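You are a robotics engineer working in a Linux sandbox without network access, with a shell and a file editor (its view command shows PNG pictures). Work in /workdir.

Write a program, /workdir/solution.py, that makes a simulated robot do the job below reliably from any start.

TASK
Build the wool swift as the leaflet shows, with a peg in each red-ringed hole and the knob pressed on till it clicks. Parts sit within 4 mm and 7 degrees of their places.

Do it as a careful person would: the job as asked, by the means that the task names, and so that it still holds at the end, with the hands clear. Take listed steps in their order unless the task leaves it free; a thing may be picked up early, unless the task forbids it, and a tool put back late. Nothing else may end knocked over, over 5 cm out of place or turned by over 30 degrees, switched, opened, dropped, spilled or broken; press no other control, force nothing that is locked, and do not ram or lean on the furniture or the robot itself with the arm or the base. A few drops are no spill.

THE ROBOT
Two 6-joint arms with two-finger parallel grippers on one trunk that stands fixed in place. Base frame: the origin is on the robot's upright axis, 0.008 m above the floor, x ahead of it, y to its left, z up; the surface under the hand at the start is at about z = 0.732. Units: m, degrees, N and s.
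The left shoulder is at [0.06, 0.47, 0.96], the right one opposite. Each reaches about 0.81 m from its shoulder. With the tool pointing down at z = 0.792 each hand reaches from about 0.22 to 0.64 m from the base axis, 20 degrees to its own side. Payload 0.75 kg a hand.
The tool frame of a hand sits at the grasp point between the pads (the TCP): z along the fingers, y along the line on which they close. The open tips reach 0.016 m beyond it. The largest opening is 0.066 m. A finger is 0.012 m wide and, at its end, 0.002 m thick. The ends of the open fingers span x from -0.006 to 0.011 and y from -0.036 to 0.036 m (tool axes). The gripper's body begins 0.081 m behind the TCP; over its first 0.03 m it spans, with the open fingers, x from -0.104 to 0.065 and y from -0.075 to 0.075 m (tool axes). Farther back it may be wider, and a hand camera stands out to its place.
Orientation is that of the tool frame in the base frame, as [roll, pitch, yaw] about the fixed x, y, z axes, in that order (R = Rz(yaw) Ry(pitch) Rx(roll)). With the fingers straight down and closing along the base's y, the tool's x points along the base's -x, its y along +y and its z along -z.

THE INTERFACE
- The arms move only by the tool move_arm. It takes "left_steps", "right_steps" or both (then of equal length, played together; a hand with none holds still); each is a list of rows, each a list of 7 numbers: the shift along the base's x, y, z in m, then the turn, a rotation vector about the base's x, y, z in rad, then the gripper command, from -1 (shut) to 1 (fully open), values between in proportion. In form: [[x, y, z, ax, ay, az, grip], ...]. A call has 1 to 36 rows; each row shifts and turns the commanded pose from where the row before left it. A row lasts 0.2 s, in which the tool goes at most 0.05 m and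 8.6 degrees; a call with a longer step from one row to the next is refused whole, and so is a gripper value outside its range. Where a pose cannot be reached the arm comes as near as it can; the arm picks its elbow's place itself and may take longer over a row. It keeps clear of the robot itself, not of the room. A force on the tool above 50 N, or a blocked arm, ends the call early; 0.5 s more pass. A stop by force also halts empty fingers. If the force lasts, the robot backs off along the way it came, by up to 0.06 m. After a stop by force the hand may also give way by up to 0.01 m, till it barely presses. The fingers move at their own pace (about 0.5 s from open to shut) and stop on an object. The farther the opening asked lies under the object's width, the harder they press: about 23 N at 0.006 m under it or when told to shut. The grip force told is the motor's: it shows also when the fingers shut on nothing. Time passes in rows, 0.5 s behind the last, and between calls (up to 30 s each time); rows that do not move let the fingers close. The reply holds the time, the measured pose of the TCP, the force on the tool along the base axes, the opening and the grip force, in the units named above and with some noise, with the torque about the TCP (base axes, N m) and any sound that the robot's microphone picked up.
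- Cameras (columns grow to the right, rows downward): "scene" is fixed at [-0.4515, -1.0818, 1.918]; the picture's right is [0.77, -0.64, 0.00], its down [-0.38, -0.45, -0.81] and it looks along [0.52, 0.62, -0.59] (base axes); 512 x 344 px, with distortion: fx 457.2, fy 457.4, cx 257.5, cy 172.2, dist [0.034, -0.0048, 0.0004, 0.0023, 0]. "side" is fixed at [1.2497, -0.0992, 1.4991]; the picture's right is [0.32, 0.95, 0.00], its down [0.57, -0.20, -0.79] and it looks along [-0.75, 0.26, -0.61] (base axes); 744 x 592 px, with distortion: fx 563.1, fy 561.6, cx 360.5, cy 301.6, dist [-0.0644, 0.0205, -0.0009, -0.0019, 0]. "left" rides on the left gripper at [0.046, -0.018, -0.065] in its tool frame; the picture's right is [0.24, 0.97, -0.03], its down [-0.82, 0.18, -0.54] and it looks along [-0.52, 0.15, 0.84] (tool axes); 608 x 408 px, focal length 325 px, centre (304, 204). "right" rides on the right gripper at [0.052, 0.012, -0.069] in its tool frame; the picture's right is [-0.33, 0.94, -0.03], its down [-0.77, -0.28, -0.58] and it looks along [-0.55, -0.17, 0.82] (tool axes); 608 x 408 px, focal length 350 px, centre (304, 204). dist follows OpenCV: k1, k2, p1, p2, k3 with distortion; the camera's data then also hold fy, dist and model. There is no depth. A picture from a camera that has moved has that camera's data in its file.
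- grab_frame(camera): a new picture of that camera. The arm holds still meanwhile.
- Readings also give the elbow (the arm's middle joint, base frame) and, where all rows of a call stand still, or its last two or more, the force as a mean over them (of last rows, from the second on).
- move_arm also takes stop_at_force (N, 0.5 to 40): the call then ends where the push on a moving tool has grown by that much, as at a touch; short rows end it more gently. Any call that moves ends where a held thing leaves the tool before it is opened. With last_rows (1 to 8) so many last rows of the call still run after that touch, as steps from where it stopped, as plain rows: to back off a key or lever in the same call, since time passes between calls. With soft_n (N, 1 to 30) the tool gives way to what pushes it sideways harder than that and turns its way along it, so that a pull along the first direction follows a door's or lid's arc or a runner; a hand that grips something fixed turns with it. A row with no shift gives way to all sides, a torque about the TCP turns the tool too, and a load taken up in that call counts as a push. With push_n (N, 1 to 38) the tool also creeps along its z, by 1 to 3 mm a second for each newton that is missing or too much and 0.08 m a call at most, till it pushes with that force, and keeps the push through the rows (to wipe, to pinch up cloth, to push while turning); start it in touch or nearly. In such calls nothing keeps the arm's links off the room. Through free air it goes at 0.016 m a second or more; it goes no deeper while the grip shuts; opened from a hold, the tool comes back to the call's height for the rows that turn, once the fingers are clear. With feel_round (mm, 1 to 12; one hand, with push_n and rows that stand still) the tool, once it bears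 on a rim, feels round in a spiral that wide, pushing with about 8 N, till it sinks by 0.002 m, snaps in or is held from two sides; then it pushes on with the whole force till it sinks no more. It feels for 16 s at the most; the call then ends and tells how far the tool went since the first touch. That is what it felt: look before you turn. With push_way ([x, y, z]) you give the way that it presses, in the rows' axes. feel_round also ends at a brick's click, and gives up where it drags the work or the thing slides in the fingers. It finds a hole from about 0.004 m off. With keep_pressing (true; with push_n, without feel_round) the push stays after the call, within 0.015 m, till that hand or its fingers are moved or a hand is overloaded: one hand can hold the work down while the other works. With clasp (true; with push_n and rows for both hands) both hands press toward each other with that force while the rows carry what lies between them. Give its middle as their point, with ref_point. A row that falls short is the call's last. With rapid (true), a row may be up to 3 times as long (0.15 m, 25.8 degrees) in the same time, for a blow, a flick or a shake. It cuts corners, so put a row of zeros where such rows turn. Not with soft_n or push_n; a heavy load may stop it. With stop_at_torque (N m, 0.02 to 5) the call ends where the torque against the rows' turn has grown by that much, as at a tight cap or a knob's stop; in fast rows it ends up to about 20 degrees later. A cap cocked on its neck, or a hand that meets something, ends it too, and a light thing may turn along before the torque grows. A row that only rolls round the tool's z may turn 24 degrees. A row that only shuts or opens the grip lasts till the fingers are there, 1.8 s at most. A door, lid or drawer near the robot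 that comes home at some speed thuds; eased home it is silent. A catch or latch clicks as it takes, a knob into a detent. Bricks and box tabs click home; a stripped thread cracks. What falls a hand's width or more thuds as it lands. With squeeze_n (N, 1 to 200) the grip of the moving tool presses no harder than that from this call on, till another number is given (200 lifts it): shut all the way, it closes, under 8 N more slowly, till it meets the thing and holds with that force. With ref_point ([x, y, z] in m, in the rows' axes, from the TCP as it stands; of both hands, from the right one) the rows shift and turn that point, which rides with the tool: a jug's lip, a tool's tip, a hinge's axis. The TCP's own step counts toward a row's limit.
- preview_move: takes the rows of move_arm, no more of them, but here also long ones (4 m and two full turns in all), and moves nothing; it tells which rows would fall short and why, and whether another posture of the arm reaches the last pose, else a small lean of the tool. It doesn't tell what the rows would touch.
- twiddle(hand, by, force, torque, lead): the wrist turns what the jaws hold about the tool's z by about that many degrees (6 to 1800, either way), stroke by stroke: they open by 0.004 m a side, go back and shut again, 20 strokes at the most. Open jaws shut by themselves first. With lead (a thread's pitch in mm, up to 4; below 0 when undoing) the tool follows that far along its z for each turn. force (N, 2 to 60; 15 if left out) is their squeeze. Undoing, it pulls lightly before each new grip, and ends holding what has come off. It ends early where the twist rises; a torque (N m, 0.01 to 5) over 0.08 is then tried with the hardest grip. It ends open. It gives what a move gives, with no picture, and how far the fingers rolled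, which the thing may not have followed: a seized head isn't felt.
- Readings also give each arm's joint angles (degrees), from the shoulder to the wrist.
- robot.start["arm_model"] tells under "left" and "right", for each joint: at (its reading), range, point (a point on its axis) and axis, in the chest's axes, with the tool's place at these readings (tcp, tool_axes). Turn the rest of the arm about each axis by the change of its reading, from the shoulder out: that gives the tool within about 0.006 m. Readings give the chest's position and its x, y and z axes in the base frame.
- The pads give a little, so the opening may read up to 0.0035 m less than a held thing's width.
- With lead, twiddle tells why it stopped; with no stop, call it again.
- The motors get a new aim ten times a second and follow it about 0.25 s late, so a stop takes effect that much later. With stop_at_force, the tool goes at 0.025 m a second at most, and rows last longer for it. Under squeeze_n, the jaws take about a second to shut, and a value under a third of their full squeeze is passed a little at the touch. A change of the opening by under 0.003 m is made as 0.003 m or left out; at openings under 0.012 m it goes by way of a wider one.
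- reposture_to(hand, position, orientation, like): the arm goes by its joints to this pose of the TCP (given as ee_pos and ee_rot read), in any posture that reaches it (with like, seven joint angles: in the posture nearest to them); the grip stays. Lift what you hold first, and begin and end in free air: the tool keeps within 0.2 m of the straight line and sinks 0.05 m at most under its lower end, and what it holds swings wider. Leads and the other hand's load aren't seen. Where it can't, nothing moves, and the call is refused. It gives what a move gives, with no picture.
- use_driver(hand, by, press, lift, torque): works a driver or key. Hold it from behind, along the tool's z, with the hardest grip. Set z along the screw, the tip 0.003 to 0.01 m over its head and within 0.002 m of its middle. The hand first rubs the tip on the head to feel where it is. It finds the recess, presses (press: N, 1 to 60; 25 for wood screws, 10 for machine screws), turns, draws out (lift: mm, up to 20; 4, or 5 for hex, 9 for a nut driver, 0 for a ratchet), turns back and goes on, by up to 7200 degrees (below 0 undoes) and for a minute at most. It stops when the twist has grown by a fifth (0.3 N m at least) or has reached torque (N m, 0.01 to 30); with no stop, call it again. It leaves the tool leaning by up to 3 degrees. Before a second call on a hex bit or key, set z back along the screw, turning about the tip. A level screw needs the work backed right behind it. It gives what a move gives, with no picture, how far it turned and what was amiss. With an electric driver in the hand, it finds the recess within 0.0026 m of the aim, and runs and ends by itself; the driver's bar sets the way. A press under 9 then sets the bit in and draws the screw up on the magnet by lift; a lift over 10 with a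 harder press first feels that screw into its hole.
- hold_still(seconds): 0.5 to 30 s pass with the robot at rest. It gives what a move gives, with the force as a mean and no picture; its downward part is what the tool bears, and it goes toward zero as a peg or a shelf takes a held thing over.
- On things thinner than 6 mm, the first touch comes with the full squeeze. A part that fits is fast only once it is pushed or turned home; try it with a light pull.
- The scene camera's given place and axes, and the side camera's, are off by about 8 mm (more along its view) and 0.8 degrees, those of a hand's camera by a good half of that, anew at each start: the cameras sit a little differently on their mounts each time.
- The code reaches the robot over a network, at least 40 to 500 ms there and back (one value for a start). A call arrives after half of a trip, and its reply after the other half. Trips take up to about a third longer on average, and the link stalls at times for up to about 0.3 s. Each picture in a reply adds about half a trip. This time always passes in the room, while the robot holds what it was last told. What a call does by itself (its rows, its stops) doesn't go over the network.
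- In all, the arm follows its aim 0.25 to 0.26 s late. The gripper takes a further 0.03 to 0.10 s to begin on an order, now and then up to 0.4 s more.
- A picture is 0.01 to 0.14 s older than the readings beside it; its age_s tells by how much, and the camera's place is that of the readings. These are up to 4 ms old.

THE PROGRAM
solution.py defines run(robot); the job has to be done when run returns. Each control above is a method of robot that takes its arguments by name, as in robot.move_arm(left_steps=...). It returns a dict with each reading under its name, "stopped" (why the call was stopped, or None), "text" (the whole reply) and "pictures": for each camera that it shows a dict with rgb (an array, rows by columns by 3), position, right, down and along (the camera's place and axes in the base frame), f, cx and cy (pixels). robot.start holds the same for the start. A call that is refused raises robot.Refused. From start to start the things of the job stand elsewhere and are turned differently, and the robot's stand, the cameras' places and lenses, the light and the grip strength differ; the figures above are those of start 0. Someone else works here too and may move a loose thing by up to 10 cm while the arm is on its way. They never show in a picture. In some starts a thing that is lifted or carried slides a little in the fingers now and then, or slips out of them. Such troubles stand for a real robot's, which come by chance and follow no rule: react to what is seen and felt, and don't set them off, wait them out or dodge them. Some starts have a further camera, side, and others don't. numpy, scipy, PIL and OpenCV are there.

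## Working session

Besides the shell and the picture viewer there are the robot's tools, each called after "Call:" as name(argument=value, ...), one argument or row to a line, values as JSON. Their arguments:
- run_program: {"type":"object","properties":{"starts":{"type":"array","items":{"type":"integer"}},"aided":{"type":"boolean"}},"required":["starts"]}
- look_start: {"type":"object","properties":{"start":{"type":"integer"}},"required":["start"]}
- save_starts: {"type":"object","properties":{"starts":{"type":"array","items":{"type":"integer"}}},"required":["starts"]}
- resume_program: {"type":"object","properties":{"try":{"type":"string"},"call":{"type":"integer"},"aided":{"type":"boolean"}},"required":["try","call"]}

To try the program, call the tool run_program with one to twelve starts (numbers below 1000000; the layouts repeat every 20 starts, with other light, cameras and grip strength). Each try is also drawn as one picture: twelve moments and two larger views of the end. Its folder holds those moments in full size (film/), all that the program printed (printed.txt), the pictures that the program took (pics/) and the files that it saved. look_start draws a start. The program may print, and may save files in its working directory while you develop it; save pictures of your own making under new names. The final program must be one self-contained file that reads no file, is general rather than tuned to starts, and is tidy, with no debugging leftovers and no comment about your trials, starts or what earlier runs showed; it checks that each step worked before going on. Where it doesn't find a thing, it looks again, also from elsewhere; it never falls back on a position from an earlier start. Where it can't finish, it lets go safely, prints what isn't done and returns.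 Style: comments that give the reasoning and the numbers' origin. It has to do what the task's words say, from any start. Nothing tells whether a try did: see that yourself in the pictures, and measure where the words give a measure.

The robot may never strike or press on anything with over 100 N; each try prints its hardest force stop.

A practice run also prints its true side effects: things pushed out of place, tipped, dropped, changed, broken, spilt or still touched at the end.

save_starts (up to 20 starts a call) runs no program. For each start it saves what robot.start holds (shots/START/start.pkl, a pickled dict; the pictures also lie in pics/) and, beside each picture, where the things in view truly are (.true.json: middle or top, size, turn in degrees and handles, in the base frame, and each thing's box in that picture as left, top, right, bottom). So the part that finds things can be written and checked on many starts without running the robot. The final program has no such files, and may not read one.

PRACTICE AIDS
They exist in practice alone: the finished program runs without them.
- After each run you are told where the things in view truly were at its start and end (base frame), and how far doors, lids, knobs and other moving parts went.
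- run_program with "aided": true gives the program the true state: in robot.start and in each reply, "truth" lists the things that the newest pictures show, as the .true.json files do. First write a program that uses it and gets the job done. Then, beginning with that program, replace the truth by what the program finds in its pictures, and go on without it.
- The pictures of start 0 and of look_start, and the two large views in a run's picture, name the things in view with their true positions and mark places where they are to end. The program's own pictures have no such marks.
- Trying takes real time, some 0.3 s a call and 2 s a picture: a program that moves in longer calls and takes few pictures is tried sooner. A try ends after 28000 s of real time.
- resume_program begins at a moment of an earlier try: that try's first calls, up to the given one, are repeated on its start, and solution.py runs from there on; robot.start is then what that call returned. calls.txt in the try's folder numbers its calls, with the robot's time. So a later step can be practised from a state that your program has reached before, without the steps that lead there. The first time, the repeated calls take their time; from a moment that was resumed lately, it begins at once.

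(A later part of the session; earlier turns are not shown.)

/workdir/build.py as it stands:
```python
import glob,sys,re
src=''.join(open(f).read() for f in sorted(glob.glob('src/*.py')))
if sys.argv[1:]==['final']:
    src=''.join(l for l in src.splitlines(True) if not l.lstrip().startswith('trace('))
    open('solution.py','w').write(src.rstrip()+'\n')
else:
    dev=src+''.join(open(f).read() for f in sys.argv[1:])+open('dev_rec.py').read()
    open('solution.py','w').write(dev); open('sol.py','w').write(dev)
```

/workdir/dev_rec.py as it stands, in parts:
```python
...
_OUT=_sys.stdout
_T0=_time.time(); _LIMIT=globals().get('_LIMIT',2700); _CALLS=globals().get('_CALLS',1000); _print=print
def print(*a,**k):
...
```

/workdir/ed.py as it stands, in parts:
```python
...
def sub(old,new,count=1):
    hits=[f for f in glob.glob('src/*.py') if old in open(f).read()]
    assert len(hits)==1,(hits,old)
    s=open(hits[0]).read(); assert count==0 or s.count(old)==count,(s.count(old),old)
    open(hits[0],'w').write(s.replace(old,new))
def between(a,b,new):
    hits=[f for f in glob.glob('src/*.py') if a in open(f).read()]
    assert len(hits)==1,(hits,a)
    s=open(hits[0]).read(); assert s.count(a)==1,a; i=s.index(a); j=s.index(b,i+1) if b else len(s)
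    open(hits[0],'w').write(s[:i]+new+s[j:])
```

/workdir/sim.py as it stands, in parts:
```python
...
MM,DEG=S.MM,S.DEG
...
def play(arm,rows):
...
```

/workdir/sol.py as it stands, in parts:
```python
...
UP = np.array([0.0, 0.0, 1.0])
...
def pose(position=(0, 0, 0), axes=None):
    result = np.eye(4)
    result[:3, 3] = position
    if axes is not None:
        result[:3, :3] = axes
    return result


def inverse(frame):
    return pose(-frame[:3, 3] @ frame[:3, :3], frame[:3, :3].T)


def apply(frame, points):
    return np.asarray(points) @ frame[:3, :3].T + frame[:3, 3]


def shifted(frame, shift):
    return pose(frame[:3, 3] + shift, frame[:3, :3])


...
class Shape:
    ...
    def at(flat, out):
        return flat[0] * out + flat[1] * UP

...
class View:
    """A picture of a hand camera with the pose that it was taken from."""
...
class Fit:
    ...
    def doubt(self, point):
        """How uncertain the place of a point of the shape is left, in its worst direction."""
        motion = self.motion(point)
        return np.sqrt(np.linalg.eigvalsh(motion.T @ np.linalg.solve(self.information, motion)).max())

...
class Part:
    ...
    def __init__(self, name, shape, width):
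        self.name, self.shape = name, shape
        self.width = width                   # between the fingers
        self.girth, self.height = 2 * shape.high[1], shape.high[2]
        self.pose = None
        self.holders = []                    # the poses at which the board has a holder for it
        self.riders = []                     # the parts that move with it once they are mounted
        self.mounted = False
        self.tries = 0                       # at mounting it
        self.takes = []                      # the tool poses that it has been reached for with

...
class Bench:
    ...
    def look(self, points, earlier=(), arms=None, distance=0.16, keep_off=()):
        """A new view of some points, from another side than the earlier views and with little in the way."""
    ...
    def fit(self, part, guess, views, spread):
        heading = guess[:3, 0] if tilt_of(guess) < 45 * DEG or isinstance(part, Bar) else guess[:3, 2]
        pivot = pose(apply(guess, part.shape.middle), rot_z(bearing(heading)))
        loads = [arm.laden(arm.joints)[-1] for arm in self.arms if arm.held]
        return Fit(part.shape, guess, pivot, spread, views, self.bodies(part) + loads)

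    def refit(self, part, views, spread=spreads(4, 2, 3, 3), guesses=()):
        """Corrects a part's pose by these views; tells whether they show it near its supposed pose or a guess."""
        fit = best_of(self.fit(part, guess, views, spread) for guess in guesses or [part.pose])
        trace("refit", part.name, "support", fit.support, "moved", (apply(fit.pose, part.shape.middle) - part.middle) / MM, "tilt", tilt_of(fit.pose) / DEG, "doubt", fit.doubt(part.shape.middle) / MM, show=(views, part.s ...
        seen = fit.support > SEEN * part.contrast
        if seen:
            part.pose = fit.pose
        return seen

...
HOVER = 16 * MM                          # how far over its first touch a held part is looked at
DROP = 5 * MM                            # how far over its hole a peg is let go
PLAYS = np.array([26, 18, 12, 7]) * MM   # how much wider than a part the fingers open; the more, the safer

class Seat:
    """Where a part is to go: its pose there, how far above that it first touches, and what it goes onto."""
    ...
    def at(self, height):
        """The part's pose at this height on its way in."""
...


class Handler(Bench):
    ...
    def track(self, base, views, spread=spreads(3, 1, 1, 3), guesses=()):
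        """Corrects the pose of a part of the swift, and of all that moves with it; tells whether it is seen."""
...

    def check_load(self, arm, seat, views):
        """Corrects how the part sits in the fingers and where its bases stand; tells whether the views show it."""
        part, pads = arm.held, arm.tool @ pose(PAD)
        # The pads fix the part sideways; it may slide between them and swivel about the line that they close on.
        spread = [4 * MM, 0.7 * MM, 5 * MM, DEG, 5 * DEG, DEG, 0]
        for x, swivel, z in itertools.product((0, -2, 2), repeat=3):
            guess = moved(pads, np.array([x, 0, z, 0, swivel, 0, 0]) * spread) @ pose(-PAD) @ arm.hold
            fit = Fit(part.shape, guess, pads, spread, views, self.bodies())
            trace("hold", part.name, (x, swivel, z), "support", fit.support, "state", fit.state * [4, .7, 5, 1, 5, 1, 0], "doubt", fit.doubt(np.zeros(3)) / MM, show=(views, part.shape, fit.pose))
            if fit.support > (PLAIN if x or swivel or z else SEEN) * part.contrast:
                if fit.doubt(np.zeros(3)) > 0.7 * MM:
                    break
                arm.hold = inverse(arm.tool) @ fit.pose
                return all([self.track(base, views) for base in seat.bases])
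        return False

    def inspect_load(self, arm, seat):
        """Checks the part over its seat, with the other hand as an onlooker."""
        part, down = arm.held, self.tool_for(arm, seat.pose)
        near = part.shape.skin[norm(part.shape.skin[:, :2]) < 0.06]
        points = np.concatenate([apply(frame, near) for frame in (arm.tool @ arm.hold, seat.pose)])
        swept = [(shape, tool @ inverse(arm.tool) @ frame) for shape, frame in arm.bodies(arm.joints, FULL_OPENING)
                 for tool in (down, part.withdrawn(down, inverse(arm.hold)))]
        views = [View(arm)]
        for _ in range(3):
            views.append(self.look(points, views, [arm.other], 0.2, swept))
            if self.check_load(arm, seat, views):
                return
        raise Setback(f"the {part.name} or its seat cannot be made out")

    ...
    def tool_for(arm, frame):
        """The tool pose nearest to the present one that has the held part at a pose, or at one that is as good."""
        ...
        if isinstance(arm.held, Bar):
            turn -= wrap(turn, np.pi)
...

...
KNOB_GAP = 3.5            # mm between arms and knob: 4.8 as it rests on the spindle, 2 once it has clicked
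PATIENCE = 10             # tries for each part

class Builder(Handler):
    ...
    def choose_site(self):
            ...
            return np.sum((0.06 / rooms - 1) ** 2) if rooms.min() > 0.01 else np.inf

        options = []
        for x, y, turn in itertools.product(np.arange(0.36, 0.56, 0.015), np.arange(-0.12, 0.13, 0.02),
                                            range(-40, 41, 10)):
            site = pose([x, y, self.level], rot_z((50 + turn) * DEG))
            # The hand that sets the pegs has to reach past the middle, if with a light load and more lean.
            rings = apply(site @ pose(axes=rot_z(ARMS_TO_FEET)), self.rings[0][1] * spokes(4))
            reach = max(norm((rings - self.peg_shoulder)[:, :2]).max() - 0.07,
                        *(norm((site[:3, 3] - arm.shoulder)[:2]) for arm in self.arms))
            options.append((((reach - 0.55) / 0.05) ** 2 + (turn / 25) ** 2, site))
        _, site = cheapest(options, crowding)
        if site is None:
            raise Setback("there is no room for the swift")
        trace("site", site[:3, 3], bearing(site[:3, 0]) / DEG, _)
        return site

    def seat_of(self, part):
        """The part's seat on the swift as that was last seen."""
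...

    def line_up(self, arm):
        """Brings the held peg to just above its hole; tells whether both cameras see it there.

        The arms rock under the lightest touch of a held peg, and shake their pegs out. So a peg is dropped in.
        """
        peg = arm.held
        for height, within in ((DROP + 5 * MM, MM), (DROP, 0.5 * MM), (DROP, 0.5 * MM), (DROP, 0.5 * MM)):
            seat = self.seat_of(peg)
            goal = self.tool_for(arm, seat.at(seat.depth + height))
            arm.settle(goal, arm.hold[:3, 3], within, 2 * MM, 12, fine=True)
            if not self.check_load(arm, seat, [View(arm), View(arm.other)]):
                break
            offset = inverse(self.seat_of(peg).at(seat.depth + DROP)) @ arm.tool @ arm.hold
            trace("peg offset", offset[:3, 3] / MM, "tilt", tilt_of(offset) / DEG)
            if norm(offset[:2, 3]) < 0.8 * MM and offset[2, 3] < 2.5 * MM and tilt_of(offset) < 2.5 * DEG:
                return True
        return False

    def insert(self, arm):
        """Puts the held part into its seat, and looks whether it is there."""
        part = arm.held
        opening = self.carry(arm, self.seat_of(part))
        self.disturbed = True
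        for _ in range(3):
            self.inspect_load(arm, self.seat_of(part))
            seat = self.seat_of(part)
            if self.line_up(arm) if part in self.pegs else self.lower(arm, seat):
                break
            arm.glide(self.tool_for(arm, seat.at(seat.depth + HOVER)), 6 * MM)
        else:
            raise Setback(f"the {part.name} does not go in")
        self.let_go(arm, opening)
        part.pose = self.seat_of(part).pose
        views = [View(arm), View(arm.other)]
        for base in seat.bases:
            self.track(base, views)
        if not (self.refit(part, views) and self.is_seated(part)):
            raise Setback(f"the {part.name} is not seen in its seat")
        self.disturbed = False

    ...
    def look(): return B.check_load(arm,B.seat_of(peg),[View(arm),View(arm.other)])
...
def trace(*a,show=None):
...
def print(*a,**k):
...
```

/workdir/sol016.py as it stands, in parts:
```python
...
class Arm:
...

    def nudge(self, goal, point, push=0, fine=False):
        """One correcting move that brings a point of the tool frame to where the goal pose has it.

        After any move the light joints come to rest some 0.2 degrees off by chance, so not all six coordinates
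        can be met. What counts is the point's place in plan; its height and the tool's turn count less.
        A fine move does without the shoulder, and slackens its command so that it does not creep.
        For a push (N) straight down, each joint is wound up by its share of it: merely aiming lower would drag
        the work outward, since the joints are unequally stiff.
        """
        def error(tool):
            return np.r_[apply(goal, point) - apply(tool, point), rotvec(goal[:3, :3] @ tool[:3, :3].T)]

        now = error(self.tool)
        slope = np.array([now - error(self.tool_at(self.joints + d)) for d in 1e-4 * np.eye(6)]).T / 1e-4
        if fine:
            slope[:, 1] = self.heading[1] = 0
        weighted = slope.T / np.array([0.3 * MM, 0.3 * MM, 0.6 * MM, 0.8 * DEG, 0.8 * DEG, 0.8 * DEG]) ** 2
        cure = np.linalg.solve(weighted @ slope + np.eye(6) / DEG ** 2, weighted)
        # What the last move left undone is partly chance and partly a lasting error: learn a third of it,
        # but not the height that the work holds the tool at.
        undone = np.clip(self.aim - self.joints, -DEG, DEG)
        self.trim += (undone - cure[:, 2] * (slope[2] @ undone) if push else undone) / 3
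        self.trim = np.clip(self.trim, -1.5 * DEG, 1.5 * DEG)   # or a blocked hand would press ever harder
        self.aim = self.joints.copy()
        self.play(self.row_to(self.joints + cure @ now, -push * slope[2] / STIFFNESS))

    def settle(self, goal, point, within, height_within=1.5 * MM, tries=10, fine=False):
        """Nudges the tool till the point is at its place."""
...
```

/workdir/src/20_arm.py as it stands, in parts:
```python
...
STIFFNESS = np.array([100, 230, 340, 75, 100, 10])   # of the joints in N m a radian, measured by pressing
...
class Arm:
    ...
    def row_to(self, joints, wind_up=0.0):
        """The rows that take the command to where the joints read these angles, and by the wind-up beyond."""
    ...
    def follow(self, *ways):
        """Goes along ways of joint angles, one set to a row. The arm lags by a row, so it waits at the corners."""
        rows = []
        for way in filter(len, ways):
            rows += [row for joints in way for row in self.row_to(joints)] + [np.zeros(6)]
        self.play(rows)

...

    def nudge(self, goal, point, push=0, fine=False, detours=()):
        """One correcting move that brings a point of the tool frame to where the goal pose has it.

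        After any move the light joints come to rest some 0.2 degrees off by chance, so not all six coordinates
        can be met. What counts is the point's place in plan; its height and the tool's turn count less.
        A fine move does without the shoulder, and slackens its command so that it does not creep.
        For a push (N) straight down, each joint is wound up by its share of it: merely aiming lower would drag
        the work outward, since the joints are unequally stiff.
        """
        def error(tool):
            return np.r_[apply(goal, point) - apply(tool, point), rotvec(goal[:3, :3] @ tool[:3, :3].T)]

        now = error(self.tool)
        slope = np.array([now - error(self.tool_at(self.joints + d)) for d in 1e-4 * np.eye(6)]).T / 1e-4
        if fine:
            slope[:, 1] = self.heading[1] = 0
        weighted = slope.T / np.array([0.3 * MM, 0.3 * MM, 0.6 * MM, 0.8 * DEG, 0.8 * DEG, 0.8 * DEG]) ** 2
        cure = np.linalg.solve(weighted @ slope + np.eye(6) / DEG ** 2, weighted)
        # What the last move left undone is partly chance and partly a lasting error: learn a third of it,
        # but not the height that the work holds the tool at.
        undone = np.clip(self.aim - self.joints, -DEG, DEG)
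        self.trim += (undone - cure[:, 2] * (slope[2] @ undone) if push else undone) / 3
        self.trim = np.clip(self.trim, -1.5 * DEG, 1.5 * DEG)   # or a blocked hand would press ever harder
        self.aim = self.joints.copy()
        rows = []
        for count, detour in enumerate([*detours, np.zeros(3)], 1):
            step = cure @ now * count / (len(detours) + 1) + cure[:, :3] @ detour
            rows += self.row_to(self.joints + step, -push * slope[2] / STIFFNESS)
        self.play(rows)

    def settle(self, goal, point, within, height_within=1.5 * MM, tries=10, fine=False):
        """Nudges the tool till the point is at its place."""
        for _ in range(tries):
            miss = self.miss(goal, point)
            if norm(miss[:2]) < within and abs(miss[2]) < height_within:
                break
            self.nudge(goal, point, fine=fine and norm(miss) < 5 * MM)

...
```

```bash
cd /workdir && grep " X " runs/018_start71/trace.txt | cut -c1-420; echo; grep -v -e hold -e refit runs/017_start71/trace.txt | cut -c1-330 | head -30; cat state.py; cat sim.py | head -150
```

```text
[29] X 0.0 0.9 0.6,-0.6,-1.1 p0.0 | 0.8,-0.8,-1.1 p0.0 | 0.8,-0.7,-1.1 p0.0 | -0.3,0.1,-1.9 p0.0 | -0.4,0.1,-1.9 p0.0 | -0.4,0.1,-1.9 p0.0 | -0.2,0.3,-1.8 p0.0 | -0.2,0.3,-1.8 p0.0 | -0.2,0.3,-1.8 p0.0 | -0.2,0.4,-1.8 p0.0
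[47] X 1.0 0.9 0.5,-1.2,0.8 p0.0 | 0.5,-0.6,0.1 p0.0 | 0.3,-0.2,0.2 p0.0 | -0.1,0.7,-0.3 p0.0 | -0.9,0.3,-2.3 p1.0 | -0.2,-2.5,-8.9 p9.1 v4.2
[65] X 2.0 0.9 -0.7,0.4,3.1 p0.0 | -0.2,-0.4,3.4 p0.0 | 0.9,1.8,6.3 p0.0 | 0.3,0.0,5.8 p0.0 | -0.1,0.1,5.4 p0.0 | 1.2,0.5,4.3 p0.0 | -0.4,-0.5,4.0 p0.0 | 0.3,1.2,4.8 p0.0 | 1.0,0.1,4.4 p0.0 | -0.5,0.4,3.7 p0.0
[83] X 0.0 0.9 0.1,-1.1,-0.6 p0.0 | 0.1,0.2,0.3 p0.0 | 0.1,0.4,0.4 p0.0 | 0.1,0.4,0.4 p0.0 | 0.1,0.4,0.4 p0.0 | -0.4,0.6,0.3 p0.0 | -0.3,0.7,0.3 p0.0 | -0.0,0.4,-1.2 p0.0 | 0.2,0.1,-1.4 p0.0 | 0.2,0.1,-1.4 p0.0
[97] X 1.0 0.9 0.1,1.0,1.0 p0.0 | -0.2,-1.3,-2.9 p0.0 v0.5 | -0.3,-1.7,-5.1 p0.0 v0.6
[122] X 2.0 0.9 -0.2,1.6,-0.4 p0.0 | -0.8,2.0,1.7 p0.0 | -0.2,0.2,1.7 p0.0 | 0.6,0.7,2.1 p0.0 | -1.3,-0.3,-0.7 p0.0 | -0.5,-1.0,-3.4 p0.0 v0.1 | 0.5,0.3,-4.9 p-0.3 v0.2
[146] X 0.0 0.9 -0.4,0.4,-1.2 p0.0 | -0.4,0.6,-1.5 p0.0 | -0.4,1.0,-1.5 p0.0 | 0.3,0.6,-1.3 p0.0 | 0.3,0.6,-1.3 p0.0 | -0.2,-0.0,-1.9 p0.0 | 0.1,-0.5,-1.9 p0.0 | 0.5,-0.2,-2.7 p0.7 v0.9 | 0.5,-0.2,-2.7 p0.7 v0.8 | 0.6,-0.3,-2.6 p0.3 v0.5
[166] X 1.0 0.9 -0.6,-0.1,-3.0 p0.0 v-0.0 | -0.9,0.4,-4.1 p0.0 v0.1
[182] X 2.0 0.5 -1.4,-0.8,-0.4 p0.0 | 0.9,2.0,2.4 p0.0 | -1.0,-0.8,0.4 p0.0 | -1.5,1.0,0.1 p0.0 | -0.4,-0.6,0.1 p0.0 | 1.6,0.8,1.6 p0.0 | 0.3,0.5,-0.2 p0.0 | -1.2,-1.1,-1.3 p0.3 | -0.1,1.8,0.4 p0.3 | 0.4,1.6,-0.4 p0.3
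[215] X 0.0 0.9 -0.2,-0.1,0.4 p0.0 | -0.2,-0.0,0.5 p0.0 | 0.1,0.3,0.7 p0.0 | 0.9,-0.2,0.7 p0.0 | 1.5,0.3,0.8 p0.0 | 1.5,0.3,0.8 p0.0 | 0.5,0.5,-0.1 p0.0 | -0.5,-0.4,-3.7 p0.0 v0.1 | 0.1,0.0,-3.2 p-0.3 v0.2 | -0.3,-0.7,-5.1 p0.0 v0.1
[232] X 1.0 -0.2 0.6,0.6,3.5 p0.0 | 0.4,1.3,5.1 p0.0 | 0.4,1.4,5.1 p0.0 | -0.5,2.6,5.6 p0.0 | -0.8,0.8,4.7 p0.0 | -0.4,-0.2,2.8 p0.0 | 0.4,-0.2,2.9 p0.0 | 0.7,-0.4,2.9 p0.0 | 0.3,-0.7,1.3 p0.0 | 0.3,-0.7,1.3 p0.0
[265] X 2.0 -0.2 -0.5,-0.8,-2.1 p0.0 | -1.0,-0.1,-3.2 p0.0 v0.1 | -0.5,0.3,-2.3 p0.0 | 0.6,0.5,-3.8 p0.0 v0.1 | 0.6,0.1,-3.2 p0.7 v0.9 | 1.0,-0.4,-3.9 p0.7 v0.9 | 1.1,-1.3,-4.3 p0.7 v0.9 | 0.5,-0.6,-6.2 p1.0 v1.0

[3] X 4 (0, 0, 0) [ 0.1  1.7 10.3] 0.6 gap 10.5 | pegs (503, 80, 866, 0) (380, 162, 845, 0) arms (400, 59, 798, 0, 101, 18) (400, 59, 798, 0, 11, 21) foot (399, 59, 763, 0) knob (400, 59, 821, 1)
[4] X 4 (0, 0, 0) [-0.4  1.7  8.1] 0.6 gap 10.5 | pegs (503, 80, 864, 0) (380, 162, 845, 0) arms (400, 59, 798, 0, 101, 18) (400, 59, 798, 0, 11, 21) foot (399, 59, 763, 0) knob (400, 59, 821, 1)
[5] X 4 (0, 0, 0) [-0.5  1.2  5.9] 0.7 gap 10.5 | pegs (503, 80, 862, 0) (380, 162, 845, 0) arms (400, 59, 798, 0, 101, 18) (400, 59, 798, 0, 11, 21) foot (399, 59, 763, 0) knob (400, 59, 821, 1)
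[6] X 4 (0, 0, 0) [-0.8  0.2  2.9] 0.8 gap 10.5 | pegs (503, 79, 859, 0) (380, 162, 845, 0) arms (400, 59, 798, 0, 101, 18) (400, 59, 798, 0, 11, 21) foot (399, 59, 763, 0) knob (400, 59, 821, 1)
[7] X 4 (0, 0, 0) [ 1.2 -0.4  3.7] 0.5 gap 10.5 | pegs (505, 78, 859, 0) (380, 162, 845, 0) arms (400, 59, 798, 0, 101, 18) (400, 59, 798, 0, 11, 21) foot (399, 59, 763, 0) knob (400, 59, 821, 1)
[8] X 4 (0, 0, 0) [ 1.2 -1.3  1.8] 0.7 gap 10.5 | pegs (504, 77, 858, 0) (380, 162, 845, 0) arms (400, 59, 798, 0, 101, 18) (400, 59, 798, 0, 11, 21) foot (399, 59, 763, 0) knob (400, 59, 821, 1)
[9] X 4 (0, 0, 0) [ 0.7 -0.8  1.5] 0.7 gap 10.5 | pegs (504, 78, 857, 0) (380, 162, 845, 0) arms (400, 59, 798, 0, 101, 18) (400, 59, 798, 0, 11, 21) foot (399, 59, 763, 0) knob (400, 59, 821, 1)
[10] X 4 (0, 0, 0) [-0.1 -0.1  2.2] 0.7 gap 10.5 | pegs (503, 79, 858, 0) (380, 162, 845, 0) arms (400, 59, 798, 0, 101, 18) (400, 59, 798, 0, 11, 21) foot (399, 59, 763, 0) knob (400, 59, 821, 1)
[13] X -1 (0, 0, 0) [0.2 2.  3. ] 0.1 gap 10.5 | pegs (503, 80, 858, 1) (380, 162, 845, 0) arms (400, 59, 798, 0, 101, 18) (400, 59, 798, 0, 11, 21) foot (399, 59, 763, 0) knob (400, 59, 821, 1)
[14] X -1 (0, 0, 0) [-0.   1.4 -0. ] 0.2 gap 10.5 | pegs (503, 79, 855, 1) (380, 162, 845, 0) arms (400, 59, 798, 0, 101, 19) (400, 59, 798, 1, 11, 22) foot (399, 59, 763, 0) knob (400, 59, 821, 1)
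[15] X -1 (0, 0, 0) [-0.2  0.7 -1.6] 0.2 gap 10.5 | pegs (503, 79, 854, 1) (380, 162, 845, 0) arms (400, 59, 798, 0, 101, 19) (400, 59, 798, 1, 11, 23) foot (399, 59, 763, 0) knob (400, 59, 821, 1)
[16] X -1 (0, 0, 0) [-0.1 -0.1 -2.7] 0.3 gap 10.5 | pegs (503, 78, 853, 1) (380, 162, 845, 0) arms (400, 59, 798, 0, 101, 18) (400, 59, 798, 0, 11, 21) foot (399, 59, 763, 0) knob (400, 59, 821, 1)
[17] X -3 [1.5, 0.0, 0.0] [ 0.1 -0.5 -3.7] 0.4 gap 10.5 | pegs (503, 78, 852, 1) (380, 162, 845, 0) arms (400, 59, 798, 0, 101, 19) (400, 59, 798, 1, 11, 22) foot (399, 59, 763, 0) knob (400, 59, 821, 1)
[18] X -3 [0.0, 1.5, 0.0] [ 0.2 -0.6 -3.7] 0.4 gap 10.5 | pegs (504, 78, 852, 1) (381, 162, 845, 0) arms (400, 59, 798, 0, 101, 19) (400, 59, 798, 1, 11, 22) foot (399, 59, 763, 0) knob (400, 59, 821, 1)
[19] X -3 (0, 0, 0) [-0.1 -0.9 -3.9] 0.4 gap 10.5 | pegs (503, 77, 851, 0) (380, 162, 845, 0) arms (400, 59, 798, 0, 101, 18) (400, 59, 798, 0, 11, 21) foot (399, 59, 763, 0) knob (400, 59, 821, 1)
[20] X -3 (0, 0, 0) [ 0.  -0.6 -3. ] 0.4 gap 10.5 | pegs (504, 77, 853, 0) (380, 162, 845, 0) arms (400, 59, 798, 0, 101, 18) (400, 59, 798, 0, 11, 21) foot (399, 59, 763, 0) knob (400, 59, 821, 1)
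[21] X -3 [-1.5, 0.0, 0.0] [-0.5 -0.1 -2.7] 0.4 gap 10.5 | pegs (503, 78, 853, 0) (380, 162, 845, 0) arms (400, 59, 798, 0, 101, 18) (400, 59, 798, 0, 11, 21) foot (399, 59, 763, 0) knob (400, 59, 821, 1)
[22] X -3 [-0.0, -1.5, 0.0] [-0.8  0.1 -2.7] 0.4 gap 10.5 | pegs (502, 78, 853, 0) (380, 162, 845, 0) arms (400, 59, 798, 0, 101, 18) (400, 59, 798, 0, 11, 21) foot (399, 59, 763, 0) knob (400, 59, 821, 1)
[23] X -3 (0, 0, 0) [-0.8  0.1 -2.7] 0.4 gap 10.5 | pegs (502, 78, 853, 0) (380, 162, 845, 0) arms (400, 59, 798, 0, 101, 18) (400, 59, 798, 0, 11, 21) foot (399, 59, 763, 0) knob (400, 59, 821, 1)
[24] X -3 (0, 0, 0) [-0.8  0.5 -2.5] 0.3 gap 10.5 | pegs (502, 79, 853, 1) (380, 162, 845, 0) arms (400, 59, 798, 0, 101, 18) (400, 59, 798, 0, 11, 21) foot (399, 59, 763, 0) knob (400, 59, 821, 1)
[25] X -3 [3.0, 0.0, 0.0] [ 0.6  2.1 -0.8] 0.4 gap 10.5 | pegs (504, 80, 854, 1) (380, 162, 845, 0) arms (401, 59, 798, 0, 102, 18) (401, 59, 798, 0, 12, 18) foot (399, 59, 763, 0) knob (402, 59, 821, 3)
[26] X -3 (0, 0, 0) [ 1.2  1.2 -1.5] 0.2 gap 10.5 | pegs (504, 79, 854, 1) (380, 162, 845, 0) arms (401, 59, 798, 0, 102, 18) (402, 59, 798, 0, 11, 21) foot (399, 59, 763, 0) knob (403, 60, 821, 4)
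[27] X -3 (0, 0, 0) [ 1.   0.6 -1.9] 0.2 gap 10.5 | pegs (504, 79, 853, 1) (380, 162, 845, 0) arms (401, 59, 798, 0, 102, 18) (402, 59, 798, 0, 11, 21) foot (399, 59, 763, 0) knob (403, 60, 821, 4)
[28] X -3 [0.0, 3.0, 0.0] [ 1.3  1.2 -4.9] 0.4 gap 10.5 | pegs (504, 79, 850, 1) (380, 162, 845, 0) arms (401, 59, 798, 0, 102, 18) (402, 59, 798, 0, 11, 21) foot (399, 59, 763, 0) knob (403, 60, 821, 4)
[29] X -3 (0, 0, 0) [-0.3 -1.3 -5.1] 0.5 gap 10.5 | pegs (503, 77, 850, 0) (380, 162, 845, 0) arms (401, 59, 798, 0, 101, 18) (401, 59, 798, 0, 10, 19) foot (399, 59, 763, 0) knob (402, 59, 821, 3)
[30] X -3 (0, 0, 0) [ 1.  -0.  -0.4] 0.2 gap 10.5 | pegs (504, 78, 855, 1) (381, 162, 845, 0) arms (401, 59, 798, 0, 101, 18) (401, 59, 798, 0, 11, 21) foot (399, 59, 763, 0) knob (402, 59, 821, 3)
[31] X -3 [-3.0, 0.0, 0.0] [-0.4  1.  -1. ] 0.3 gap 10.5 | pegs (503, 79, 854, 1) (381, 162, 845, 0) arms (401, 59, 798, 0, 101, 18) (401, 59, 798, 0, 11, 21) foot (399, 59, 763, 0) knob (402, 59, 821, 3)
[32] X -3 (0, 0, 0) [-0.5  0.9 -1.1] 0.4 gap 10.5 | pegs (503, 79, 854, 1) (381, 162, 845, 0) arms (401, 59, 798, 0, 101, 18) (401, 59, 798, 0, 11, 21) foot (399, 59, 763, 0) knob (402, 59, 821, 3)
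[33] X -3 (0, 0, 0) [-0.6  0.1 -4.4] 0.2 gap 10.5 | pegs (503, 78, 851, 1) (380, 162, 845, 0) arms (400, 59, 798, 0, 101, 18) (401, 59, 798, 0, 11, 21) foot (399, 59, 763, 0) knob (401, 59, 821, 2)
[34] X -3 [-0.0, -3.0, 0.0] [-0.7 -3.8 -4.9] 1.1 gap 10.5 | pegs (503, 75, 851, 0) (381, 162, 845, 0) arms (400, 59, 798, 0, 100, 18) (400, 59, 798, 0, 9, 19) foot (399, 59, 763, 0) knob (400, 59, 821, 1)
# state.py RUN CALL: replays the run's own code up to a call; writes st_RUN_CALL.py, whose restore(robot) gives the Builder for resume_program
import sys,importlib.util,pickle,numpy as np,base64
from replay import *
run,stop=sys.argv[1],int(sys.argv[2])
spec=importlib.util.spec_from_file_location('sol',f'runs/{run}/solution.py'); S=importlib.util.module_from_spec(spec); sys.modules['sol']=S; spec.loader.exec_module(S)
S._OUT=open('v/state_trace.txt','w'); R=Replay(run,stop); B=S.Builder(R)
try: B.build()
except End: pass
print('replayed to',R.i)
st=dict(B={k:getattr(B,k) for k in('level','board','scale','site','peg_shoulder')},rings=[(B.parts.index(b),x) for b,x in B.rings],
 parts=[(p.pose,p.mounted,p.tries) for p in B.parts],
 arms=[({k:v for k,v in a.__dict__.items() if k not in('robot','other','held','reply')},B.parts.index(a.held) if a.held else None) for a in B.arms])
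open(f'st_{run}_{stop}.py','w').write(f'''

def restore(robot):
    import pickle,base64
    st=pickle.loads(base64.b64decode({base64.b64encode(pickle.dumps(st))!r}))
    pic=dict(right=[1,0,0],down=[0,1,0],along=[0,0,1],position=[0,0,0]); robot.start['pictures']=dict(left=pic,right=pic)
    B=Builder(robot); B.__dict__.update(st['B']); B.furnish(); B.make_kit(); B.rings=[(B.parts[i],x) for i,x in st['rings']]
    for b in (B.light_arm,B.dark_arm): b.shape=b.make_shape((-113,113))
    for p,s in zip(B.parts,st['parts']): p.pose,p.mounted,p.tries=s
    for a,(d,h) in zip(B.arms,st['arms']): a.__dict__.update(d); a.held=None if h is None else B.parts[h]; a.read(robot.start)
    return B
''')
# sim.py [layouts]: the whole logic on a perfect kinematic robot with oracle perception
import sol as S, numpy as np, sys, time, traceback
from tools import *
from scipy.spatial.transform import Rotation
MM,DEG=S.MM,S.DEG
class Fake:
    class Refused(Exception): pass
    def __init__(s,i): s.start=load(i)
W={}
def play(arm,rows):
    B=W['B']; W['rows']+=len(rows); W['calls']+=1
    arm.joints=arm.aim.copy(); arm.read_pose=arm.forward(arm.joints); held=W.get(arm.name)
    if held: held[0].true=arm.tool@held[1]
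    if held and arm.opening>0:
        p=held[0]; W[arm.name]=held=None
        if p in B.pegs and S.norm((p.true-B.seat_of(p).pose)[:2,3])<.002: p.true=B.seat_of(p).pose
    if not held and arm.opening==0:
        for p in B.parts:
            if p.shape.distance(S.apply(S.inverse(p.true)@arm.tool,S.PAD[None]),.02)<.0095: W[arm.name]=held=(p,S.inverse(arm.tool)@p.true)
    arm.gap=held[0].width if held else arm.opening
    if abs(arm.opening-.013)<1e-6 and arm.tool[2,3]<B.knob.true[2,3]+B.knob.height+.013: arm.clicks+=1
S.Arm.play=play
def vinit(v,arm):
    W['pics']+=1; v.arm=arm; v.joints=arm.joints; v.place()
S.View.__init__=vinit
def refit(B,part,views,spread=None,guesses=()):
    ok=min(S.norm(S.apply(g,part.shape.middle)-S.apply(part.true,part.shape.middle)) for g in (guesses or [part.pose]))<.012
    if ok: part.pose=part.true
    return ok
S.Bench.refit=refit
S.Handler.check_load=lambda B,arm,seat,views:True
class Se:
    def __init__(s,*a): pass
S.Search=Se
def find(B,parts,search,levels):
    for p in parts: p.pose=p.true
    return True
S.Bench.find=find
class FF:
    def __init__(s,*a): s.pose,s.growth,s.support,s.state=W['board'],W['scale']/W['B'].scale,1,np.zeros(7)
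def world(i,rng=None):
    T=truth(i); b=[t for t in T if 'board' in t['name']][0]; sc=b['size'][0]/.88
    B=W['B']=S.Builder(Fake(i)); B.level=b['foot_top_z'][0]+.01*sc; B.scale=sc
    B.board=S.pose([*b['centre'][:2],B.level],S.rot_z((b['yaw']+90)*DEG)); B.furnish(); B.make_kit()
    pool=list(T)
    for p in B.parts:
        key={'foot':'swift foot','light arm':'swift arm','dark arm':'swift arm'}.get(p.name,'peg' if 'peg' in p.name else p.name)
        C=sorted([t for t in pool if key in t['name']],key=lambda t:t['centre'][1] if 'arm' in key else np.hypot(t['centre'][0]-.06,t['centre'][1]+.47))
        t=C[0]; pool.remove(t)
        if i==18 and p.name=='knob': t=dict(t,centre=[.482,-.463,B.table+p.height/2],tilt=180)
        R=S.rot_z(t['yaw']*DEG)
        if t['tilt']:
            if isinstance(p,S.Bar) and t['tilt']>8: R=min([R@S.rot_x(k*t['tilt']*DEG) for k in(1,-1)],key=lambda R:-R[1,2])
            elif not isinstance(p,S.Bar): R=R@S.rot_y(t['tilt']*DEG)
        p.true=S.pose(t['centre'],R)@S.pose(-p.shape.middle); p.pose=p.true
    B.peg_shoulder=B.arms[1].shoulder; B.rings=[(bar,k*.113*sc) for bar in(B.light_arm,B.dark_arm) for k in(-1,1)]
    B.take_stock=lambda:None
    return B
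def scatter(B,rng,lying):
    for p in B.parts:
        if rng.random()<.5:
            for _ in range(50):
                R=S.rot_y(np.pi/2) if lying and not isinstance(p,S.Bar) and rng.random()<.6 else np.eye(3)
                a=rng.uniform(0,6.3); turn=S.bearing(p.true[:3,0])+rng.uniform(-.3,.3) if isinstance(p,S.Bar) else rng.uniform(0,6.3)
                f=S.pose([*(p.middle[:2]+rng.uniform(.03,.1)*np.array([np.cos(a),np.sin(a)])),0],S.rot_z(turn))@S.resting(p.shape,R,B.level)
                loc=S.apply(S.inverse(B.board)@f,p.shape.middle)
                if S.clearance(S.apply(f,p.shape.skin),B.bodies(p),.01)>.008 and np.all(abs(loc[:2])<[.16,.41]): p.true=p.pose=f; break
if __name__=='__main__':
  for a in sys.argv[1:] or map(str,range(20)):
    i,_,seed=a.partition(':'); i=int(i); W.clear(); W.update(rows=0,calls=0,pics=0); t=time.time(); S._OUT=open(f'v/sim_{a}.txt','w'); S.print=lambda *a,**k:print(*a,**k) if 'file' in k else 0
    B=world(i)
    if seed: scatter(B,np.random.default_rng(int(seed)*100+i),int(seed)%2)
    try: B.build(); B.leave()
    except Exception: traceback.print_exc()
    L=open(f'v/sim_{a}.txt').read().split('\n'); import collections
    costs=[L[k-1].split()[-1][:3]+l.split(' at ')[0].split()[-1][0] for k,l in enumerate(L) if l.startswith('[0] grip')]
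    print(a,B.site is not None and B.site[:2,3].round(2),' '.join(costs),W['calls'],W['rows'],W['pics'],'t%.0f'%(time.time()-t),dict(collections.Counter(l[12:] for l in L if 'SETBACK' in l)),[p.name for p in B.parts if not p.mounted],flush=True)
```

```bash
cd /workdir && cat > bd.py <<'E'
import glob,sys,re,collections,numpy as np
D=collections.defaultdict(list)
for f in sorted(glob.glob(sys.argv[1]+'/trace.txt')):
    held=None
    for l in open(f):
        m=re.match(r'\[(\d+)\] hold (.*?) \(',l)
        if m: held=(m[1],m[2]); continue
        m=re.match(r'\[(\d+)\] refit (.*?) support (\S+) moved (.*) tilt \S+ doubt (\S+)',l)
        if m and held and held[0]==m[1]: D[(re.sub(r' \d','',held[1]),m[2])].append(float(m[5]))
for k,v in D.items(): print(k,len(v),np.percentile(v,[0,25,50,75,90,100]).round(2))
E
python bd.py "runs/016_*"; cat ed.py
```

```text
('cross foot', 'foot') 11 [0.17 0.28 0.32 0.4  0.76 0.98]
('spindle', 'foot') 10 [0.25 0.26 0.27 0.3  0.31 0.32]
('spindle', 'cross foot') 10 [0.2  0.22 0.24 0.26 0.27 0.27]
('bush', 'cross foot') 9 [0.18 0.24 0.26 0.38 0.59 1.15]
('bush', 'spindle') 9 [0.3  0.41 0.44 0.47 0.51 0.52]
('light arm', 'cross foot') 16 [0.23 0.29 0.37 0.52 0.59 0.72]
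('light arm', 'spindle') 16 [0.64 1.54 1.82 3.   3.   3.  ]
('dark arm', 'light arm') 12 [0.18 0.19 0.25 0.28 0.31 0.42]
('knob', 'dark arm') 11 [0.17 0.18 0.22 0.25 0.37 0.42]
('peg', 'dark arm') 75 [0.2  0.27 0.54 0.7  0.95 1.1 ]
('peg', 'light arm') 156 [0.18 0.28 0.38 0.72 0.99 1.73]
import glob
def sub(old,new,count=1):
    hits=[f for f in glob.glob('src/*.py') if old in open(f).read()]
    assert len(hits)==1,(hits,old)
    s=open(hits[0]).read(); assert count==0 or s.count(old)==count,(s.count(old),old)
    open(hits[0],'w').write(s.replace(old,new))
def between(a,b,new):
    hits=[f for f in glob.glob('src/*.py') if a in open(f).read()]
    assert len(hits)==1,(hits,a)
    s=open(hits[0]).read(); assert s.count(a)==1,a; i=s.index(a); j=s.index(b,i+1) if b else len(s)
    open(hits[0],'w').write(s[:i]+new+s[j:])
```

```bash
cd /workdir && cat > /tmp/e.py <<'E'
from ed import *
between('''    def nudge(self, goal, point, push=0, fine=False, detours=()):''','''        """One correcting''','''    def nudge(self, goal, point, push=0, fine=False):
''')
between('''        rows = []
        for count, detour in enumerate(''','''    def settle(''','''        self.play(self.row_to(self.joints + cure @ now, -push * slope[2] / STIFFNESS))

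''')
sub('''DROP = 5 * MM                            # how far over its hole a peg is let go
''','')
sub('''        if seen:
            part.pose = fit.pose
        return seen''','''        if seen:
            part.pose, part.doubt = fit.pose, fit.doubt
        return seen''')
sub('''        self.pose = None
        self.holders''','''        self.pose = None
        self.doubt = None                    # tells how uncertain the last look left the place of a point of it
        self.holders''')
between('''    def check_load(''','''        part, pads''','''    def check_load(self, arm, seat, views):
        """Corrects how the part sits in the fingers and where its bases stand; returns how uncertain that stays."""
''')
between('''                if fit.doubt(np.zeros(3)) > 0.7 * MM:''','''    def inspect_load''','''                arm.hold = inverse(arm.tool) @ fit.pose
                if not all([self.track(base, views) for base in seat.bases]):
                    break
                doubts = [base.doubt((inverse(base.pose) @ seat.pose)[:3, 3]) for base in seat.bases[:1]]
                trace("   doubts", fit.doubt(np.zeros(3)) / MM, np.array(doubts or [0]) / MM)
                return max([fit.doubt(np.zeros(3)), *doubts])
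        return np.inf

''')
sub('''        for _ in range(3):
            views.append(self.look(points, views, [arm.other], 0.2, swept))
            if self.check_load(arm, seat, views):''','''        for enough in (0.5 * MM, 0.6 * MM, 0.8 * MM):
            views.append(self.look(points, views, [arm.other], 0.2, swept))
            if self.check_load(arm, seat, views) < enough:''')
between('''    def line_up(self, arm):''','''    def insert(''','''    def ease_in(self, arm):
        """Eases the held peg into its hole; tells whether it is so deep, and so free of load, that it may be let go.

        The arms tip under 0.4 N, far too little to be felt, and throw their pegs out if they fall back from that.
        So both cameras look after each small step, and the peg gives way as soon as its ring sinks.
        """
        peg = arm.held
        seat = free = self.seat_of(peg)   # as it is now, and as it is untouched
        wanted = seat.depth + 3 * MM
        arm.settle(self.tool_for(arm, seat.at(wanted + 2 * MM)), arm.hold[:3, 3], MM, 2 * MM, fine=True)
        for _ in range(40):
            if self.check_load(arm, seat, [View(arm), View(arm.other)]) > MM:
                break
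            seat, tip = self.seat_of(peg), apply(arm.tool, arm.hold[:3, 3])
            to_go = tip[2] - seat.pose[2, 3]
            if to_go > seat.depth:
                free = seat
            sunk = free.pose[2, 3] - seat.pose[2, 3]
            trace("ease", "to go", to_go / MM, "sunk", sunk / MM, "off", (tip - seat.pose[:3, 3])[:2] / MM, "wanted", wanted / MM)
            if to_go < 4.5 * MM and sunk < SINKING:
                return True
            entered = to_go < seat.depth - 3.5 * MM   # the chamfers of hole and peg are 2 mm deep together
            if not entered:
                free = Seat(shifted(seat.pose, sunk * UP))
            if sunk > SINKING:
                wanted = to_go if entered else seat.depth + MM
            else:   # a joint that sticks is asked for more and more
                wanted = max(np.clip(wanted - (2 if entered else 1.2) * MM, to_go - 3 * MM, to_go - MM), 2.5 * MM)
            arm.nudge(self.tool_for(arm, free.at(wanted)), arm.hold[:3, 3], fine=True)
        return False

''')
sub('self.line_up(arm)','self.ease_in(arm)')
sub('''PATIENCE = 10 ''','''SINKING = 0.7 * MM        # twice what the cameras err by in a ring's height, half of what throws pegs out
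PATIENCE = 10 ''')
sub("max() - 0.07,","max() - 0.02,")
E
PYTHONPATH=. python /tmp/e.py && sed -i 's/S.Handler.check_load=lambda B,arm,seat,views:True/S.Handler.check_load=lambda B,arm,seat,views:0/' sim.py && python build.py && export OMP_NUM_THREADS=1 && (python sim.py 0 1 2 3 4 5 6 7 8 9 > /tmp/s1.txt 2>&1 & python sim.py 10 11 12 13 14 15 16 17 18 19 > /tmp/s2.txt 2>&1; wait; cat /tmp/s1.txt /tmp/s2.txt)
```

```text
0 [ 0.38 -0.04] 0.5r 1.2l 0.4r 1.8r 0.9l 1.6l 2.2r 0.3r 0.3r 0.2r 0.2r 283 1807 174 t34 {} []
1 [0.4 0. ] 0.5r 2.0l 0.3r 5.8r 0.6l 1.1l 0.7r 0.5r 0.5r 0.2r 0.2r 284 1841 174 t30 {} []
2 [0.36 0.04] 0.5l 1.1l 0.4r 1.7r 0.5l 1.8l 1.7r 1.1r 0.3r 0.2r 0.2r 284 1845 174 t38 {} []
3 [0.4  0.04] 1.6l 3.8l 0.5r 1.7r 0.5l 1.0l 1.1r 1.7r 0.5r 0.2r 0.2r 284 1884 174 t34 {} []
4 [ 0.44 -0.02] 1.5l 0.5r 1.0l 0.4r 1.6r 0.9l 1.3l 1.5r 0.6r 0.5r 0.2r 0.2r 300 1977 180 t33 {} []
5 [0.4  0.08] 0.5l 1.7l 0.6r 2.0r 0.5l 1.0l 1.0r 2.2r 1.6r 0.2r 0.2r 281 1866 168 t34 {} []
6 [ 0.39 -0.04] 1.1r 1.8l 0.4r 2.1r 0.7l 1.5l 0.8r 0.3r 0.2r 0.2r 0.2r 283 1903 174 t37 {} []
7 [0.42 0.02] 0.7l 2.4l 0.4r 1.4r 0.6l 1.0l 0.8r 0.8r 0.8r 0.2r 0.2r 282 1903 166 t32 {} []
8 [ 0.45 -0.04] 0.5r 1.1l 0.4r 1.7r 1.0l 2.4l 1.0r 0.5r 0.5r 0.2r 0.2r 284 1796 174 t29 {} []
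9 [0.48 0.  ] 2.2l 0.7r 1.2l 0.5r 4.4r 1.7l 1.9l 0.9r 1.7r 1.1r 0.2r 0.3r 300 1918 180 t30 {} []
10 [0.4  0.04] 1.0l 1.4l 0.4r 4.5r 0.5l 0.9l 0.8r 1.5r 0.9r 0.2r 0.3r 280 1798 166 t35 {} []
11 [0.42 0.08] 1.6l 1.7l 0.5l 4.9l 0.5l 1.1l 0.8l 2.5r 1.4l 0.2r 0.2r 279 1756 166 t39 {} []
12 [0.4 0. ] 0.5r 1.1l 0.4r 1.6r 0.6l 1.2l 1.5r 0.5r 0.5r 0.2r 0.2r 284 1784 174 t34 {} []
13 [0.45 0.02] 1.2l 1.8l 0.5r 5.6l 0.6l 1.2l 8.9r 1.5r 1.5r 0.2r 0.3r 287 1896 174 t36 {} []
14 [0.42 0.02] 0.9l 1.1l 0.4r 2.0r 0.6l 1.2l 3.0r 1.0r 0.7r 0.2r 0.2r 284 1766 174 t33 {} []
15 [ 0.48 -0.04] 0.5r 1.3l 0.4r 3.4r 1.3l 2.7l 1.0r 0.7r 0.8r 0.2r 0.2r 285 1861 174 t32 {} []
16 [ 0.42 -0.04] 0.5r 1.2l 0.4r 1.5r 0.9l 6.0l 0.8r 0.4r 0.3r 0.2r 0.2r 283 1897 174 t33 {} []
17 [ 0.44 -0.04] 1.2r 1.2l 0.4r 1.5r 1.2l 4.3l 0.9r 0.6r 0.4r 0.2r 0.2r 283 1867 174 t32 {} []
18 [ 0.42 -0.02] 0.7r 1.2l 0.4r 1.5r 0.7l 1.5l 5.4r 3.5r 0.4r 0.4r 0.2r 0.2r 301 2093 180 t61 {} []
19 [0.38 0.06] 0.5l 1.1l 0.5r 1.7r 0.5l 0.9l 1.1r 1.2r 0.9r 0.2r 0.2r 285 1904 174 t37 {} []
```

```bash
cd /workdir && sed -i "s/'_LIMIT',2700/'_LIMIT',3300/; s/'_CALLS',1000/'_CALLS',1150/" dev_rec.py && python build.py && cp solution.py sol019.py
```

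```text
(no output)
```

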